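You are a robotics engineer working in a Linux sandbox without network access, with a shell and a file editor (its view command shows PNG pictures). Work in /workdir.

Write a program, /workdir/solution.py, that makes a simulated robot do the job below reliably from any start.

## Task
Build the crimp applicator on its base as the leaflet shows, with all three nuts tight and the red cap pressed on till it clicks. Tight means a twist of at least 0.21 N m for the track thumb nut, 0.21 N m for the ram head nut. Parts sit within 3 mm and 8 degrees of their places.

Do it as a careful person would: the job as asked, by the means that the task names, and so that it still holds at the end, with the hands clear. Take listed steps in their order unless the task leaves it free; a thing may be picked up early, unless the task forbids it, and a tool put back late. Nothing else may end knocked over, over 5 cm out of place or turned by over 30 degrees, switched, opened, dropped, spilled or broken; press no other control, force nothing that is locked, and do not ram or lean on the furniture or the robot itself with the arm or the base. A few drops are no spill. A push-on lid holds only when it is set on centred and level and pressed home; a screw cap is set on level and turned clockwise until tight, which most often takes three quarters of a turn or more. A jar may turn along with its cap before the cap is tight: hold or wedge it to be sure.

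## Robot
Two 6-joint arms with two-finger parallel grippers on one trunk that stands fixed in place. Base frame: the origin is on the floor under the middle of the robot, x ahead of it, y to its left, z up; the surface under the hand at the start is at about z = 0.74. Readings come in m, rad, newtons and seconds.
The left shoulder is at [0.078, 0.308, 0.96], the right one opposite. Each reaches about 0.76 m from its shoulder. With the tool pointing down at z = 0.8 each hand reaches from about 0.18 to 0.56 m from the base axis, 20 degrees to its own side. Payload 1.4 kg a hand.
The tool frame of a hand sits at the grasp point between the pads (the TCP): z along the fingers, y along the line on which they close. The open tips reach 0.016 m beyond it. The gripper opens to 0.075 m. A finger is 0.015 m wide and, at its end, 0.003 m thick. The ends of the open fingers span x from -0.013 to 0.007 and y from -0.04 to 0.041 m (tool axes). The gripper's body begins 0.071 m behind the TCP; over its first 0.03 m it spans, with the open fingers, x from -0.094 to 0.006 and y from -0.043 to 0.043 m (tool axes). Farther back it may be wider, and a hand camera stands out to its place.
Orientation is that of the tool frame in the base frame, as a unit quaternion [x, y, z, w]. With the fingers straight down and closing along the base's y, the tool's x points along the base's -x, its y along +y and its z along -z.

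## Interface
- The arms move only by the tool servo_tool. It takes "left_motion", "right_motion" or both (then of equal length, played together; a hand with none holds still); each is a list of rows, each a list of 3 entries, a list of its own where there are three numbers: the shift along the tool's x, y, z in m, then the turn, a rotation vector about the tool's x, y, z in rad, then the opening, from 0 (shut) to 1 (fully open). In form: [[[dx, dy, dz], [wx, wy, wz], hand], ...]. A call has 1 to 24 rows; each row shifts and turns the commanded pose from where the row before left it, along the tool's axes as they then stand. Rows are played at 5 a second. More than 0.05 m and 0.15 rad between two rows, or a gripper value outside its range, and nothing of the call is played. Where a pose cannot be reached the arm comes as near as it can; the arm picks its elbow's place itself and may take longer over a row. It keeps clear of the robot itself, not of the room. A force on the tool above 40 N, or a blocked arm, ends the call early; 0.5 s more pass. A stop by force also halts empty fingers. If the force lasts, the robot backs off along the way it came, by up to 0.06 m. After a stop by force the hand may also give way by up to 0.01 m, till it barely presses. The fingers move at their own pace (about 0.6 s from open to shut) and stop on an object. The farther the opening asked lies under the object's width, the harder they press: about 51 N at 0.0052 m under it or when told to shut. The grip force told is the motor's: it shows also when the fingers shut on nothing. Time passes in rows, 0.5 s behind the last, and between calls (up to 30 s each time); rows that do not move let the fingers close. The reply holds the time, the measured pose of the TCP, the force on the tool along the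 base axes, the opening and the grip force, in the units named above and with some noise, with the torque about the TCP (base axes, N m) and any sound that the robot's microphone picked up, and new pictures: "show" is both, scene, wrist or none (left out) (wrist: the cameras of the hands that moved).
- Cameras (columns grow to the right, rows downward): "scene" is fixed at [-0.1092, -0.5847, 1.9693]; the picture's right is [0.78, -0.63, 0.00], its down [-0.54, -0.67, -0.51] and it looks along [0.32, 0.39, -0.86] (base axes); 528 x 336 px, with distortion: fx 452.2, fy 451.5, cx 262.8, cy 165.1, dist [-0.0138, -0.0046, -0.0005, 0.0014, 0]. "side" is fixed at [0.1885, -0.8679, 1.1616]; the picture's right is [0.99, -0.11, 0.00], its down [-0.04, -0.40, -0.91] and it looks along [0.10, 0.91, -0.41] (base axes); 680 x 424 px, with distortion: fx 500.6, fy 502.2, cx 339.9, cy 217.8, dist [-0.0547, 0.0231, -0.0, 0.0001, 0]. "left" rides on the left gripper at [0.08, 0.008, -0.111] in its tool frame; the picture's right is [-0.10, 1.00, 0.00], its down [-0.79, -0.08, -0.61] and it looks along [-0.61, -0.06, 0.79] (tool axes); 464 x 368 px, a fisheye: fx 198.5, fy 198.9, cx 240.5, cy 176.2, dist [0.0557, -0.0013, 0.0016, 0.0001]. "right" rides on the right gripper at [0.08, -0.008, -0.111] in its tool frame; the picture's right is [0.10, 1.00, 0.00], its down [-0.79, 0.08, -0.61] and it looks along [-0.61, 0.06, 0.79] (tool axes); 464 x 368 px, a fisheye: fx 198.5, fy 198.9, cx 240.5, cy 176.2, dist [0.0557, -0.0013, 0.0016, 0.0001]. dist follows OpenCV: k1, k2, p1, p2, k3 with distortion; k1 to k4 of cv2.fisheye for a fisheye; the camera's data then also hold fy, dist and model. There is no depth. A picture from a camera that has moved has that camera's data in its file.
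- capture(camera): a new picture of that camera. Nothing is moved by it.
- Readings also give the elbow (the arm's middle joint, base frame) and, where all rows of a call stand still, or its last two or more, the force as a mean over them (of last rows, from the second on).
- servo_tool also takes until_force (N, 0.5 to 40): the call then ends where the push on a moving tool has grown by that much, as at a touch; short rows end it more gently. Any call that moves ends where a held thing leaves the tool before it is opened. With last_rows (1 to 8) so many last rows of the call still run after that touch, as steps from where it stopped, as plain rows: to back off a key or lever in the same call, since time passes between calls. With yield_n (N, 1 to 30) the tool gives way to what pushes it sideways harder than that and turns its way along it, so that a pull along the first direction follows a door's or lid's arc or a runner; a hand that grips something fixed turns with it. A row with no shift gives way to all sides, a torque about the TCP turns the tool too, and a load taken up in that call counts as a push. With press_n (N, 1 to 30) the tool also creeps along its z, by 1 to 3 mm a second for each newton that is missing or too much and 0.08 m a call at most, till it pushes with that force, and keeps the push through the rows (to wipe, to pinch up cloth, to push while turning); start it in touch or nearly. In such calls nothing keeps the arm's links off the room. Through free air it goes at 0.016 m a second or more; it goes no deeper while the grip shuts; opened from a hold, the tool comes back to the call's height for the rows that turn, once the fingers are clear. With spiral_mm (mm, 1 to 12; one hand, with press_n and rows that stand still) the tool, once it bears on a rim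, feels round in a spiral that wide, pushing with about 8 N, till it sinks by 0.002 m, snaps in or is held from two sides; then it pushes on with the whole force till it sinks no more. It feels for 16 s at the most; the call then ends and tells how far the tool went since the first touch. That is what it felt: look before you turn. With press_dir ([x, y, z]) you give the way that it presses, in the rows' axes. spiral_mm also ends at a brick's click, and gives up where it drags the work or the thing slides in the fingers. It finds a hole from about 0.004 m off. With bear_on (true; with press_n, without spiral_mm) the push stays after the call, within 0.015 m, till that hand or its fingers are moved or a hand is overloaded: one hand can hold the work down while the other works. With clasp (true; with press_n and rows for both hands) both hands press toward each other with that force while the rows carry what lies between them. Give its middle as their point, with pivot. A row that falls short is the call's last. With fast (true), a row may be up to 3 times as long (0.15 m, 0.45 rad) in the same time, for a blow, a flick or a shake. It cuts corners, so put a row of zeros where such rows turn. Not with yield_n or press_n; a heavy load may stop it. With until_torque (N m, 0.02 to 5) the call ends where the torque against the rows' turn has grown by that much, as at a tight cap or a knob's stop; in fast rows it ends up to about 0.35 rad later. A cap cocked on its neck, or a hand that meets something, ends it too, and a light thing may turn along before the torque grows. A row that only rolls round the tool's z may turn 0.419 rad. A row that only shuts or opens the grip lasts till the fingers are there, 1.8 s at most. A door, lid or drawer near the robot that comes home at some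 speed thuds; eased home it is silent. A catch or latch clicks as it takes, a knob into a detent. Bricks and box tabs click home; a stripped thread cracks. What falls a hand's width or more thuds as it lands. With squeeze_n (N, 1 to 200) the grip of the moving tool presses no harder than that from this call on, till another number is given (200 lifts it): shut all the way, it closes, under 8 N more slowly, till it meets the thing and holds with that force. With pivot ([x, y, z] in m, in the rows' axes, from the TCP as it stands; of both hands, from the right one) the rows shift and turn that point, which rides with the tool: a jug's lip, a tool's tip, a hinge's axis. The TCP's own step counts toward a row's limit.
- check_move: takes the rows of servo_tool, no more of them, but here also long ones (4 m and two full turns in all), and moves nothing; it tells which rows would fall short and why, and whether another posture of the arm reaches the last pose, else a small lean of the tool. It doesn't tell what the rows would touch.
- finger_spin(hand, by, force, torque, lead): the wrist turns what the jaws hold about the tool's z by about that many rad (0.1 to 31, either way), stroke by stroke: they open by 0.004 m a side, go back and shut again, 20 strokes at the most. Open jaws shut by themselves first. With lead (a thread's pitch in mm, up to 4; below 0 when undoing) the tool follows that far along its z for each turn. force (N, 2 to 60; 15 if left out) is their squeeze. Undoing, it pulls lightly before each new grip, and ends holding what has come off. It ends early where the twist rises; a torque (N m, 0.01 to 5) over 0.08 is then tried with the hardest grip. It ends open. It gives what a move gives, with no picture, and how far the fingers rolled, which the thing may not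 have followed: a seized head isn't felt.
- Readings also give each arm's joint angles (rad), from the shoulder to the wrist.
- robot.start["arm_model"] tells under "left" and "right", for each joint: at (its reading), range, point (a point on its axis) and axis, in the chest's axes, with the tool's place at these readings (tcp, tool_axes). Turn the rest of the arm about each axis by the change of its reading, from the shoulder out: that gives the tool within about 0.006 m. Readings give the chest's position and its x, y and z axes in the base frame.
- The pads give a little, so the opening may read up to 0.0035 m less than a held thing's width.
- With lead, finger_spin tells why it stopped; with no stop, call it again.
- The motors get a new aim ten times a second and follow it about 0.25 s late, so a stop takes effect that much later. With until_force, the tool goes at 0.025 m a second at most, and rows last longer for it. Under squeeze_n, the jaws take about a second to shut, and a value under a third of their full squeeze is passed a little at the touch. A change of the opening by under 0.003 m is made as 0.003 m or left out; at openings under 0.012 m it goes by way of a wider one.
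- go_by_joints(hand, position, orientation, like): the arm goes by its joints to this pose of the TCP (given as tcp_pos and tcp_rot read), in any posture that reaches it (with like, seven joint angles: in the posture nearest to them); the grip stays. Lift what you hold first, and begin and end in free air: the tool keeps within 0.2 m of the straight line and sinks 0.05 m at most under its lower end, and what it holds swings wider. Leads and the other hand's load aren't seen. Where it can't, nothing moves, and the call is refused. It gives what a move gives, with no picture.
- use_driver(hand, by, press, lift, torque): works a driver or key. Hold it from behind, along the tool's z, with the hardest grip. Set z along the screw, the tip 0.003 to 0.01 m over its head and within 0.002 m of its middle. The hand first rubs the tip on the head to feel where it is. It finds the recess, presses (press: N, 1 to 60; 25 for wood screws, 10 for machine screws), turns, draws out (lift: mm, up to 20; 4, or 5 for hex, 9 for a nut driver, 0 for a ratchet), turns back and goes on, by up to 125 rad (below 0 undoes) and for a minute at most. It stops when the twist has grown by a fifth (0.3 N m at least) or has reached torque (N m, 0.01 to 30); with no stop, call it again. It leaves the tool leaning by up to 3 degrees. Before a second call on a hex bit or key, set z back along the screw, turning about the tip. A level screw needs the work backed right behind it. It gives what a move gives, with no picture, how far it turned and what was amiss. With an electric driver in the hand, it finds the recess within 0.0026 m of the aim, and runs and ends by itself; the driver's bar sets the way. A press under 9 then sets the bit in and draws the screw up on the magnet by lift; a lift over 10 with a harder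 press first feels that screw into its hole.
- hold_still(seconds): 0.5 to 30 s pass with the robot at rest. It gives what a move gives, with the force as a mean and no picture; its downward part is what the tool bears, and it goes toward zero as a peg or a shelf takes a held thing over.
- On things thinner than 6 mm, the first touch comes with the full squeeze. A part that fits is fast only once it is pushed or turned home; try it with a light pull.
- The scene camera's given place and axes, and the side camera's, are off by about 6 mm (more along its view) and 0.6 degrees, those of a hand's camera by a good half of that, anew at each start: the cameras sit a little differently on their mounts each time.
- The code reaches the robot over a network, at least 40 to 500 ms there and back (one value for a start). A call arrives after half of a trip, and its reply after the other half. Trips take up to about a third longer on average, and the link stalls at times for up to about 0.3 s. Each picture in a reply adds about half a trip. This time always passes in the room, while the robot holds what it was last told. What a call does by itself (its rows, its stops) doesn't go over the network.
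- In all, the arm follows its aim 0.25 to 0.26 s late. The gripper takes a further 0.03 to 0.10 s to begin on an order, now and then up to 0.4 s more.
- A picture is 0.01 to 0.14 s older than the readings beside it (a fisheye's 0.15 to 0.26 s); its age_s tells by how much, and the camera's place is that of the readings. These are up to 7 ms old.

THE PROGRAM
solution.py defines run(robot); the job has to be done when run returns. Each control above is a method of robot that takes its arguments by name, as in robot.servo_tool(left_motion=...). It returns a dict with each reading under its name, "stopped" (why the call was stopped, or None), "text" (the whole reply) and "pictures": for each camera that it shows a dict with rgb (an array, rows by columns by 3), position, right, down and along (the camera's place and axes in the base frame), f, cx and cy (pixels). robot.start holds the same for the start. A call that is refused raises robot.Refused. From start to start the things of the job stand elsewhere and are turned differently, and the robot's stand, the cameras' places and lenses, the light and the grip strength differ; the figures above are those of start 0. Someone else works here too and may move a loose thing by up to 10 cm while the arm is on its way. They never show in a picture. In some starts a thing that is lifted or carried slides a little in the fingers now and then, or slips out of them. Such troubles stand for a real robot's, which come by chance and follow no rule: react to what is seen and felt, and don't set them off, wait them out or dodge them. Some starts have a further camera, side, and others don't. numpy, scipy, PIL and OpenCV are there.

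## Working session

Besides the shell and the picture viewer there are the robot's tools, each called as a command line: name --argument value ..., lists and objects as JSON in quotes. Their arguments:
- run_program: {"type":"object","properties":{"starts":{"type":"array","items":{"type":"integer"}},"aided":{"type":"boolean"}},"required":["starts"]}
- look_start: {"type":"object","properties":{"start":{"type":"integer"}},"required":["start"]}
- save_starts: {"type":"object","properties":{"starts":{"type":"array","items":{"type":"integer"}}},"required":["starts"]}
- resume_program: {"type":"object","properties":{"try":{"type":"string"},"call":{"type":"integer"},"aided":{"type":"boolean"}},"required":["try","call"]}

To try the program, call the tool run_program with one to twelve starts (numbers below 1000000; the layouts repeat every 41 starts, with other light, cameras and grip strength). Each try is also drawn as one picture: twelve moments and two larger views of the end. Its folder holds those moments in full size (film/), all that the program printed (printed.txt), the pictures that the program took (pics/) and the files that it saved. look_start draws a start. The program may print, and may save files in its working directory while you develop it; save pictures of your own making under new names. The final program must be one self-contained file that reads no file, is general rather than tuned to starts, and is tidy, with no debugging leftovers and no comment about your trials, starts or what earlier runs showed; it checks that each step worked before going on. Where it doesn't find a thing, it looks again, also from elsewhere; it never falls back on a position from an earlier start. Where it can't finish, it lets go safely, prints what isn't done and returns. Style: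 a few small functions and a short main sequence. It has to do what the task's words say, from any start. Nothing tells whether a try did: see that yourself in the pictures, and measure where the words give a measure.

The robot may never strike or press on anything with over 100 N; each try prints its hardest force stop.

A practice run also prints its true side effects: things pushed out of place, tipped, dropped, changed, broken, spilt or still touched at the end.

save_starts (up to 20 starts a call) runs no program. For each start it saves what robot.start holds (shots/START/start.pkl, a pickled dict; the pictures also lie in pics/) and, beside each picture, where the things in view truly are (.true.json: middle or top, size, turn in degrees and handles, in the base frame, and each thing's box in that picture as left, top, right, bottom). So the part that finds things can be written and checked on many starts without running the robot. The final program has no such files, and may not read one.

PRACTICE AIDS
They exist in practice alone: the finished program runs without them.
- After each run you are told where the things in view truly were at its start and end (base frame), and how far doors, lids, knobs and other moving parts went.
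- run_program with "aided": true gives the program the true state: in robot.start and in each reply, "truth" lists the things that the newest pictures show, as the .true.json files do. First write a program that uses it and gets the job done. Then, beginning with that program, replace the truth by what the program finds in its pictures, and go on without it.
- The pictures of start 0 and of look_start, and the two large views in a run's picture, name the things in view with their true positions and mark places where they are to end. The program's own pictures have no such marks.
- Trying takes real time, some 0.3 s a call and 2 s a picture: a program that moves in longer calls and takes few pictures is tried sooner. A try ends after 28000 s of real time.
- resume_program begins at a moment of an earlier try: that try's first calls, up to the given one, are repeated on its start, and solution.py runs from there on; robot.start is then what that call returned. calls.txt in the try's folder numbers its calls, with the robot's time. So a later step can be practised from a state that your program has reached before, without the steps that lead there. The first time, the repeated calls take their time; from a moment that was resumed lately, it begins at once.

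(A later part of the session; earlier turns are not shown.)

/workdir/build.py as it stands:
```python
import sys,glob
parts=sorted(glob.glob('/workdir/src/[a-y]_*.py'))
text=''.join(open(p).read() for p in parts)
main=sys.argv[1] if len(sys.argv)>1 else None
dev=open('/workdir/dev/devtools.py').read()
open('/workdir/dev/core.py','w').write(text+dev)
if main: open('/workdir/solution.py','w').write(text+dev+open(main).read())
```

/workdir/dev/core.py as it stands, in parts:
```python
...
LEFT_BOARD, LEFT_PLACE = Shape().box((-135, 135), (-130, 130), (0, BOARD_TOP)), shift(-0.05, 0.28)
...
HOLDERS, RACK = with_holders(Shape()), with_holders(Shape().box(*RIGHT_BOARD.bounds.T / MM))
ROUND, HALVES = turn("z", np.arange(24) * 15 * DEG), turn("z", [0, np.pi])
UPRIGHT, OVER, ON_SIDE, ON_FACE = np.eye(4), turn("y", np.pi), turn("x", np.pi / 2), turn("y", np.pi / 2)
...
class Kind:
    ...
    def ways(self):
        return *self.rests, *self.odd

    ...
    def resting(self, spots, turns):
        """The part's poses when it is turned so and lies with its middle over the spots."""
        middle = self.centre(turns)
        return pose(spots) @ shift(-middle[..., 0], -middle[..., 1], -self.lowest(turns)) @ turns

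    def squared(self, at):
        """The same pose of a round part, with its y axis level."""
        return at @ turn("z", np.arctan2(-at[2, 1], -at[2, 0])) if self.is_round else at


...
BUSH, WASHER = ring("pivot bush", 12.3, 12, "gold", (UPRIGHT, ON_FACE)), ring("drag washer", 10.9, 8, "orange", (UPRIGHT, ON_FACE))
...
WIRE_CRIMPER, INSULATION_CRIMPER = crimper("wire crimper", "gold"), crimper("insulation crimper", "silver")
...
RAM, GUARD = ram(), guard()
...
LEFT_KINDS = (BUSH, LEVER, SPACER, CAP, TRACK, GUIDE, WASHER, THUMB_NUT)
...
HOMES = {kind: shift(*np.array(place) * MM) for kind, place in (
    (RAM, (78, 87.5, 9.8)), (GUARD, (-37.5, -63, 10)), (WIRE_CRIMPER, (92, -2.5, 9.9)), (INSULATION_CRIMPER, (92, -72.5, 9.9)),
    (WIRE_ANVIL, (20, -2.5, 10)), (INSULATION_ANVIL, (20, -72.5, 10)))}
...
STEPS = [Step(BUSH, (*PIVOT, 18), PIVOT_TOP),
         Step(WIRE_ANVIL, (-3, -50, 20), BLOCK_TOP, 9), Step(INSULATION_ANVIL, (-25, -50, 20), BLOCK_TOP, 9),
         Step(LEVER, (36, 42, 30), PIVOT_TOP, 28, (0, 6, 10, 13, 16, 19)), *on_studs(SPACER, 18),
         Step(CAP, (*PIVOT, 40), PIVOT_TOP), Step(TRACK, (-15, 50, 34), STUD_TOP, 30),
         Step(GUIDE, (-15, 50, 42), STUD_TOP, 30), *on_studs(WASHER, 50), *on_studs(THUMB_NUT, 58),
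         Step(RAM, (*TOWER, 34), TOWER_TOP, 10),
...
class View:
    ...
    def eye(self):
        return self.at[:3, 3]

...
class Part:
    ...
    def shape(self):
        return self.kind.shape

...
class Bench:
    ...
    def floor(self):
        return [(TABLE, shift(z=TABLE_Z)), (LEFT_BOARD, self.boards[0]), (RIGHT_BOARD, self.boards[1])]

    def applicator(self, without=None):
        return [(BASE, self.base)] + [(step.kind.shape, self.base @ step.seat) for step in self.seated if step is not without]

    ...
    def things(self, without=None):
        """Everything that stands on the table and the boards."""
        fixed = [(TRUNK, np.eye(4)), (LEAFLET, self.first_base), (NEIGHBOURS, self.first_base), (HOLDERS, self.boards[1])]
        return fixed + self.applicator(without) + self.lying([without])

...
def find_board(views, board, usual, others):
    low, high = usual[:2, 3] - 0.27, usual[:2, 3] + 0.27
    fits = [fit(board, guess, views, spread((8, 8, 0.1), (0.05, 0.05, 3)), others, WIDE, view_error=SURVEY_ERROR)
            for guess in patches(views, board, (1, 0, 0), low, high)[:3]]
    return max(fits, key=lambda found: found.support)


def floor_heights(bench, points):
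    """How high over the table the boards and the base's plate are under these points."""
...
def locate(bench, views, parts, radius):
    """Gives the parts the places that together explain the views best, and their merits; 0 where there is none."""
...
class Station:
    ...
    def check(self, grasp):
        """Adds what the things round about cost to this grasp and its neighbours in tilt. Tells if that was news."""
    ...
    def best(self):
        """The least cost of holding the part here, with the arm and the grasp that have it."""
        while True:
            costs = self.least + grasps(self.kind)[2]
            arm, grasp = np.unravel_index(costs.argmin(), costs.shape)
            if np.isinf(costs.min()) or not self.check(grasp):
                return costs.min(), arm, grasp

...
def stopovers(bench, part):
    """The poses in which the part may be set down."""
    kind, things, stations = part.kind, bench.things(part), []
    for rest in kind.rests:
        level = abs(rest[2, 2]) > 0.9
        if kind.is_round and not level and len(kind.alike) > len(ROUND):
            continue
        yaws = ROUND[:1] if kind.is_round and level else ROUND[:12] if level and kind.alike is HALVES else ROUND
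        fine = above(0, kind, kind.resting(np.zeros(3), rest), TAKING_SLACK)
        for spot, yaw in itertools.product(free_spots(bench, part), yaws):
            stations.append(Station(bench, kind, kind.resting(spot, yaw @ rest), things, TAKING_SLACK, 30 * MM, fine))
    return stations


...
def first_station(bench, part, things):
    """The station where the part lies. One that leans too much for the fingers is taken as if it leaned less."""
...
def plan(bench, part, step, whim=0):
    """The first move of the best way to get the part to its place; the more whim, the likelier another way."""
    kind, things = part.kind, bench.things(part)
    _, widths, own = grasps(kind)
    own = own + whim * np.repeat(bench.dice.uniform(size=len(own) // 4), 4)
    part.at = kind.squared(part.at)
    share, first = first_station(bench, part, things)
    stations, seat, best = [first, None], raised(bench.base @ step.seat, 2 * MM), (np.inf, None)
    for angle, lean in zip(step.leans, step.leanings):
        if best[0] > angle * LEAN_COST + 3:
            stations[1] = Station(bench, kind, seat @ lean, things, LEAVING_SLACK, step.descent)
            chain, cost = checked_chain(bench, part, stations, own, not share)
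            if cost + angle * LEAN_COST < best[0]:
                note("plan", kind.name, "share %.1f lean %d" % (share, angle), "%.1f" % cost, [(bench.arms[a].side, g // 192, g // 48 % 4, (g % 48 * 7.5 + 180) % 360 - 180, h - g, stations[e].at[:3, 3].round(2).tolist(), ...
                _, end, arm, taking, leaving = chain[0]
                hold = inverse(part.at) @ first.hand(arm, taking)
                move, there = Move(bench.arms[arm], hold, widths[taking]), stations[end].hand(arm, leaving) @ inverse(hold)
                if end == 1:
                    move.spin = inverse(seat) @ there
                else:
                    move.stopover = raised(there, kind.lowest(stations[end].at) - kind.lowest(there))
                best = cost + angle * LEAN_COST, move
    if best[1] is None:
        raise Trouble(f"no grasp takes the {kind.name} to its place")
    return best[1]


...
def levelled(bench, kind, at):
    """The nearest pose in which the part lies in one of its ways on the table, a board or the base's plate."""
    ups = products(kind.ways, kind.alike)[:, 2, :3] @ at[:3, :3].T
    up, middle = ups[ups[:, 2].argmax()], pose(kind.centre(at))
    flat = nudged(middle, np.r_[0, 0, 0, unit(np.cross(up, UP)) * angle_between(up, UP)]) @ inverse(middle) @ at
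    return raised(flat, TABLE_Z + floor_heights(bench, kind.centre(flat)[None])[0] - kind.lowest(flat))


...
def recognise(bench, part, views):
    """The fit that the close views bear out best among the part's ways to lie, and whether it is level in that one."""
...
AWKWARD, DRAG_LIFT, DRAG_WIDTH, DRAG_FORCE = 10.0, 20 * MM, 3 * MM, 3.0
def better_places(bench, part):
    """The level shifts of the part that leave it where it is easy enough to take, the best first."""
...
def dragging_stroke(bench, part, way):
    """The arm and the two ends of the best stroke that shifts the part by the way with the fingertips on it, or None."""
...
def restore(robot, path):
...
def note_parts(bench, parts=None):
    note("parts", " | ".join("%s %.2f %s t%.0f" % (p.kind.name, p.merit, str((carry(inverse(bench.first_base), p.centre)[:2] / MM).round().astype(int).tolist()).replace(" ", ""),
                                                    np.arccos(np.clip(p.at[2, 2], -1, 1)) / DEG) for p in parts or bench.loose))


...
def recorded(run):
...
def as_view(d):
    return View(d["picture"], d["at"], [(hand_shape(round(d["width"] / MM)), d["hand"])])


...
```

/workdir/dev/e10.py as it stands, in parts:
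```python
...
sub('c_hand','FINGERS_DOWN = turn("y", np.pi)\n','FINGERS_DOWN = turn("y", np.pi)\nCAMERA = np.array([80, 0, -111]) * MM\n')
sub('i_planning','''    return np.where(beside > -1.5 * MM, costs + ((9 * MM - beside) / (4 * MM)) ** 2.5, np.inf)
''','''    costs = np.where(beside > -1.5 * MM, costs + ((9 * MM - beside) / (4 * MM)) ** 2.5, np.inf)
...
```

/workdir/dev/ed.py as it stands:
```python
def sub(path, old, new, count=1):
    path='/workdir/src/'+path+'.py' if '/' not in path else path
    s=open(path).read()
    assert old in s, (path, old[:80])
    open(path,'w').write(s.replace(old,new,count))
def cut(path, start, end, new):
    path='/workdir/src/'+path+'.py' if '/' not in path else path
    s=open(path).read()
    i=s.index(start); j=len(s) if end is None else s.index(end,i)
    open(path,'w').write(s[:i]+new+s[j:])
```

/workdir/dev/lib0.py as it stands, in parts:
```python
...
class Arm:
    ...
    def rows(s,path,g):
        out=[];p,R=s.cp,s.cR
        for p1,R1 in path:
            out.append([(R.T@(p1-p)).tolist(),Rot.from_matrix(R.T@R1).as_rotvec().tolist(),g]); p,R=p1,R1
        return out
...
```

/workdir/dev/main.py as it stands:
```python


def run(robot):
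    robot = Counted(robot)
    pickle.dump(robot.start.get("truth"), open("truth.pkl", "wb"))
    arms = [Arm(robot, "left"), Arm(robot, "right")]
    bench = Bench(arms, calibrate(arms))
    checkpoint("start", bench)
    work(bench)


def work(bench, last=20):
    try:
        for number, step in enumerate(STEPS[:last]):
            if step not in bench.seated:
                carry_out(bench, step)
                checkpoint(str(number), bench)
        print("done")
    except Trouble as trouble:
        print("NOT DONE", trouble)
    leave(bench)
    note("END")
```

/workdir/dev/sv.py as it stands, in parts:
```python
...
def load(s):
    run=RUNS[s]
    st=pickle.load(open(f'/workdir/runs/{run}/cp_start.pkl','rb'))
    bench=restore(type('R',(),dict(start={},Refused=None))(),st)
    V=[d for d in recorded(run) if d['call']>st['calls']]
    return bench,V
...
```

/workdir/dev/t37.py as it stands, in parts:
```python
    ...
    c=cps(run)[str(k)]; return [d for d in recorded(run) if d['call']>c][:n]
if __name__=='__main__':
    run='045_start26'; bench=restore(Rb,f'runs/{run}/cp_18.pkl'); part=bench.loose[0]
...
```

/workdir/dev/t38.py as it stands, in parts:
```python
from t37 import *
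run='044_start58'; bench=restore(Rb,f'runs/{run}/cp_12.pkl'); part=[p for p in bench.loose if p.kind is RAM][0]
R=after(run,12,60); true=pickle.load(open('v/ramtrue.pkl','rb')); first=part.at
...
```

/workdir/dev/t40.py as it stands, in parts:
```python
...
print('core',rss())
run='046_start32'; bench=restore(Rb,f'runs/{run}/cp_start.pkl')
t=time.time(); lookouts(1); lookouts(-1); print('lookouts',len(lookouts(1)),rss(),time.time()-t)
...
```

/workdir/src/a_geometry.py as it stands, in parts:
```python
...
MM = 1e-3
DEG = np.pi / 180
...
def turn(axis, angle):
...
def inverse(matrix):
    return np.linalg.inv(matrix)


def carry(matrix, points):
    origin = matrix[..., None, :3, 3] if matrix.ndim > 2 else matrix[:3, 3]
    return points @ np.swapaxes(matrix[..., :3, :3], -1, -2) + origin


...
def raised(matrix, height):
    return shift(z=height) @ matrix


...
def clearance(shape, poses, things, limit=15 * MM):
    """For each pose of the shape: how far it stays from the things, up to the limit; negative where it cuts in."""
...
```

View /workdir/runs/046_start40/sheet0.png

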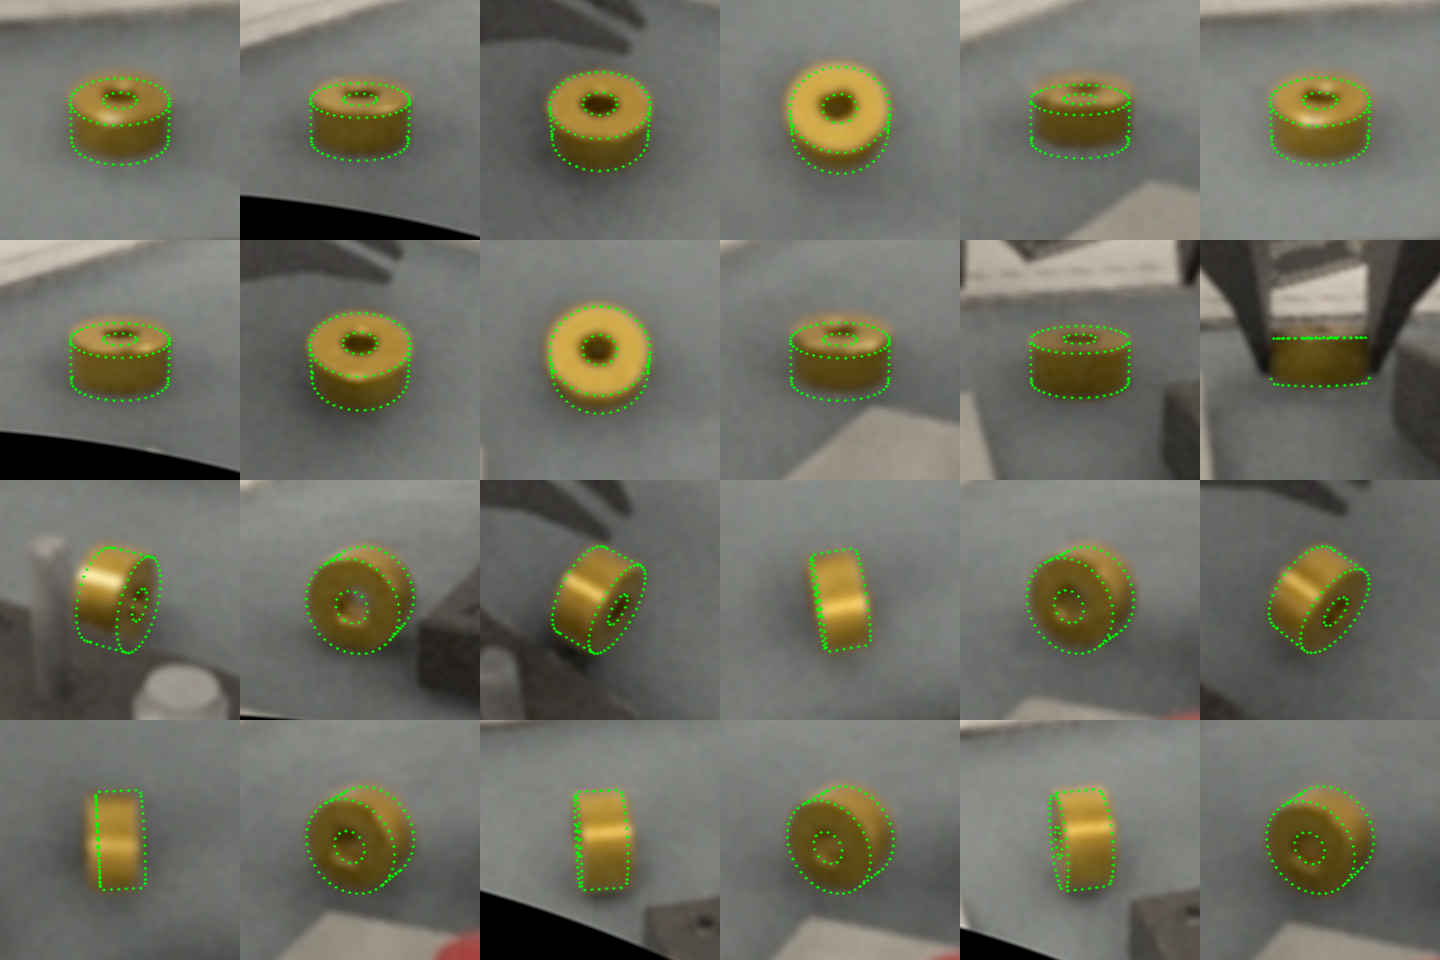

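```bash
cd /workdir; cat > dev/t41.py <<'EOF'
from t37 import *
run='046_start40'; bench=restore(Rb,f'runs/{run}/cp_start.pkl')
R=recorded(run); print(len(R))
sv=[as_view(d) for d in R[-26:-12]]
for side, board in enumerate((LEFT_BOARD, RACK)):
    bench.boards[side]=find_board(sv[7*side:7*side+7], board, bench.boards[side], bench.applicator()).at
for p in bench.loose: p.at,p.merit=(bench.boards[1]@HOMES[p.kind],1) if p.kind in (GUARD,WIRE_CRIMPER,INSULATION_CRIMPER) else (p.at,0)
locate(bench,sv,[p for p in bench.loose if not p.merit],0.34); note_parts(bench)
part=bench.loose[0]
f,level=recognise(bench,part,[as_view(d) for d in R[-2:]]); part.at,part.level=BUSH.squared(f.at),level
print(part.at.round(3),level,carry(inverse(bench.base),part.centre))
checkpoint_state=dict(pickle.load(open(f'runs/{run}/cp_start.pkl','rb')),boards=bench.boards,loose=[(p.kind.name,p.at,p.merit) for p in bench.loose],stale=False)
pickle.dump(checkpoint_state,open('v/cp40.pkl','wb'))
st=first_station(bench,part,bench.things(part))[1]
for g in range(0,192,12): st.check(g)
np.set_printoptions(precision=0)
for spot in range(4): print(spot,{g%48*7.5:round(float(st.least[0,g])) for g in range(48*spot,48*spot+48) if np.isfinite(st.least[0,g])})
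print({(r[0]%48*7.5,r[1]):round(float(c),1) for r,c in zip(st.rows.tolist(),st.postures[0]) if np.isfinite(c) and r[0]//48==1})
print([(s.at[:3,3].round(2).tolist(),{g%48*7.5 for g in range(48,96) if np.isfinite(s.least[:,g]).any()}) for s in stopovers(bench,part)][:2])
EOF
OMP_NUM_THREADS=1 python dev/t41.py | cut -c1-700
```

```text
219
  15 parts pivot bush 0.69 [20,129] t87 | wire anvil 0.86 [-139,-262] t0 | insulation anvil 0.77 [-160,-452] t10 | feed lever 0.69 [72,290] t0 | track spacer 1.15 [-196,219] t8 | track spacer 0.88 [-13,343] t11 | red cap 1.07 [46,166] t0 | feed track 0.87 [-145,319] t0 | strip guide 0.98 [-75,321] t1 | drag washer 1.09 [-88,225] t0 | drag washer 1.08 [-88,164] t0 | thumb nut 1.00 [-23,205] t14 | thumb nut 0.99 [-136,202] t3 | ram 0.80 [11,-212] t0 | wire crimper 1.00 [54,-301] t0 | insulation crimper 1.00 [55,-371] t0 | wire dial 0.77 [-89,-172] t2 | insulation dial 0.93 [-90,-263] t3 | guard 1.00 [-75,-364] t0 | head nut 0.99 [-76,-448] t9
  18   choices 50 [(1.23, 0.39, 0.62, 'L', 89), (1.23, 0.39, 0.62, 'L', 89), (1.22, 0.39, 0.62, 'L', 90), (1.22, 0.39, 0.62, 'L', 89)]
[[ 0.   -0.99  0.1   0.6 ]
 [ 0.    0.1   0.99  0.09]
 [-1.    0.    0.    0.75]
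 [ 0.    0.    0.    1.  ]] True [0.02 0.13 0.01]
0 {75.0: 1, 255.0: 1}
1 {}
2 {}
3 {45.0: 2, 52.5: 1, 60.0: 1, 67.5: 1, 75.0: 3, 82.5: 8, 225.0: 2, 232.5: 1, 240.0: 1, 247.5: 1, 255.0: 3, 262.5: 8}
{(37.5, 22): 2.5, (45.0, 22): 2.0, (52.5, 22): 1.5, (60.0, 22): 1.1, (67.5, 22): 0.8, (75.0, 22): 0.6, (75.0, 47): 1.3, (82.5, 22): 0.6, (82.5, 47): 0.9, (90.0, 47): 0.7, (97.5, 47): 0.6, (105.0, 47): 0.7, (112.5, 47): 0.9, (120.0, 47): 1.2, (217.5, 23): 2.5, (225.0, 23): 2.0, (232.5, 23): 1.5, (240.0, 23): 1.1, (247.5, 23): 0.8, (255.0, 23): 0.6, (255.0, 46): 1.3, (262.5, 23): 0.6, (262.5, 46): 0.9, (270.0, 46): 0.7, (277.5, 46): 0.6, (285.0, 46): 0.7, (292.5, 46): 0.9, (300.0, 46): 1.2}
[([0.42, -0.36, 0.75], {0.0, 352.5, 195.0, 165.0, 7.5, 202.5, 172.5, 15.0, 210.0, 180.0, 22.5, 345.0, 187.5, 30.0}), ([0.42, -0.12, 0.74], {0.0, 352.5, 195.0, 165.0, 7.5, 202.5, 172.5, 15.0, 210.0, 180.0, 22.5, 345.0, 187.5, 30.0})]
```

```bash
cd /workdir; cat > dev/e13.py <<'EOF'
from ed import *
sub('i_planning','''        if kind.is_round and not level and len(kind.alike) > len(ROUND):
            continue
''','''        if kind.is_round and not level and part.at[2, 2] > 0.7:
            continue
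''')
sub('i_planning','''    part.at = kind.squared(part.at)
''','''    part.at = kind.squared(part.at @ kind.alike[(part.at @ kind.alike)[:, 2, 2].round(3).argmax()])
''')
EOF
cd dev && python e13.py && cd .. && python build.py dev/main.py && cat > dev/t42.py <<'EOF'
from t37 import *
core.note=lambda *a,**k:None
def drops(run,k,n,seed=0):
    rng=np.random.default_rng(seed+k); step=STEPS[k]; kind=step.kind
    bench=restore(Rb,f'runs/{run}/cp_{k-1 if k else "start"}.pkl')
    if not k:
        b=restore(Rb,f'runs/{run}/cp_0.pkl'); bench.boards=b.boards; bench.loose=b.loose+[Part(BUSH,np.eye(4),1.0)]
    part=[p for p in bench.loose if p.kind is kind][0]; sg=1 if kind in LEFT_KINDS else -1
    while n:
        spot=carry(bench.base,np.array([rng.uniform(-0.12,0.09),sg*rng.uniform(-0.02,0.2),0]))
        way=kind.ways[rng.integers(len(kind.ways))]
        if kind.is_tall and way is UPRIGHT: continue
        at=levelled(bench,kind,kind.resting(spot,turn('z',rng.uniform(0,6.3))@way))
        if np.ptp(floor_heights(bench,carry(at,kind.shape.vertices)))>0 and kind.size>0.06: continue
        if clearance(kind.shape,raised(at,1*MM)[None],bench.things(part)+bench.floor()[1:])[0]<0.3*MM: continue
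        part.at,part.level,part.merit=at,True,1; n-=1
        yield bench,part,step
if __name__=='__main__':
  for k in map(int,sys.argv[1:]):
    out=[]; t=time.time()
    for run in ('044_start58','046_start32','044_start51'):
        for bench,part,step in drops(run,k,6):
            where=(carry(inverse(bench.base),part.centre)/MM).round().astype(int).tolist(); tilt=int(np.arccos(np.clip(part.at[2,2],-1,1))/DEG)
            try: plan(bench,part,step); out.append('.')
            except Trouble:
                drag=any(dragging_stroke(bench,part,w) for w in better_places(bench,part)); f=first_station(bench,part,bench.things(part))[1].best()[0]
                out.append(' %s%s t%d f%.0f '%('d' if drag and f>=AWKWARD else 'X',str(where).replace(' ',''),tilt,f))
        out.append('|')
    print(k,step.kind.name,''.join(out),'%.0fs'%(time.time()-t),flush=True)
EOF
(OMP_NUM_THREADS=1 python dev/t42.py 0 1 3 4 6 7 9 > v/o1.txt &  OMP_NUM_THREADS=1 python dev/t42.py 11 13 14 16 17 19 > v/o2.txt; wait); cat v/o1.txt v/o2.txt
```

```text
0 pivot bush ......|......|......| 44s
1 wire anvil .... X[32,-99,27] t90 finf .| d[-13,-189,20] t0 finf .....| d[-13,-189,20] t0 finf .....| 27s
3 feed lever ......|......|......| 21s
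4 track spacer ......|......|......| 59s
6 red cap ......|......|......| 20s
7 feed track ......|.... X[84,26,5] t0 finf .|......| 6s
9 drag washer . X[73,-14,11] t90 finf ....|. X[73,-14,11] t90 finf ... X[74,0,11] t90 finf |. X[73,-14,11] t90 finf .. d[72,136,11] t90 finf  X[74,0,11] t90 finf | 43s
11 thumb nut ......|......|......| 22s
13 ram ......|. X[89,-120,13] t85 finf ... X[90,-119,13] t86 finf |. X[89,-120,13] t85 finf ... X[90,-119,13] t86 finf | 16s
14 wire crimper .... d[-104,-131,5] t90 finf .|.... d[-104,-131,5] t90 finf .|..... d[-12,-181,13] t90 finf | 12s
16 wire dial ......|......|......| 14s
17 insulation dial ......|......|......| 16s
19 head nut ......|......|......| 23s
```

```bash
cd /workdir; ls; wc -l src/*.py solution.py; ls runs | tail -12; cat dev/main.py; cat build.py
```

```text
build.py
dev
pics
runs
shots
solution.py
src
start0
up.py
v
   263 src/a_geometry.py
   222 src/b_models.py
   100 src/c_hand.py
   201 src/d_vision.py
   249 src/e_arm.py
   175 src/f_calibrate.py
    90 src/g_bench.py
   241 src/h_finding.py
   234 src/i_planning.py
   204 src/j_looking.py
    59 src/k_dragging.py
   131 src/l_handling.py
   231 src/m_mounting.py
    97 src/n_screwing.py
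    81 src/p_job.py
  2746 solution.py
  5324 total
045_start26
045_start30
045_start33
045_start9
046_start15
046_start18
046_start25
046_start32
046_start34
046_start40
046_start71
046_start74


def run(robot):
    robot = Counted(robot)
    pickle.dump(robot.start.get("truth"), open("truth.pkl", "wb"))
    arms = [Arm(robot, "left"), Arm(robot, "right")]
    bench = Bench(arms, calibrate(arms))
    checkpoint("start", bench)
    work(bench)


def work(bench, last=20):
    try:
        for number, step in enumerate(STEPS[:last]):
            if step not in bench.seated:
                carry_out(bench, step)
                checkpoint(str(number), bench)
        print("done")
    except Trouble as trouble:
        print("NOT DONE", trouble)
    leave(bench)
    note("END")
import sys,glob
parts=sorted(glob.glob('/workdir/src/[a-y]_*.py'))
text=''.join(open(p).read() for p in parts)
main=sys.argv[1] if len(sys.argv)>1 else None
dev=open('/workdir/dev/devtools.py').read()
open('/workdir/dev/core.py','w').write(text+dev)
if main: open('/workdir/solution.py','w').write(text+dev+open(main).read())
```

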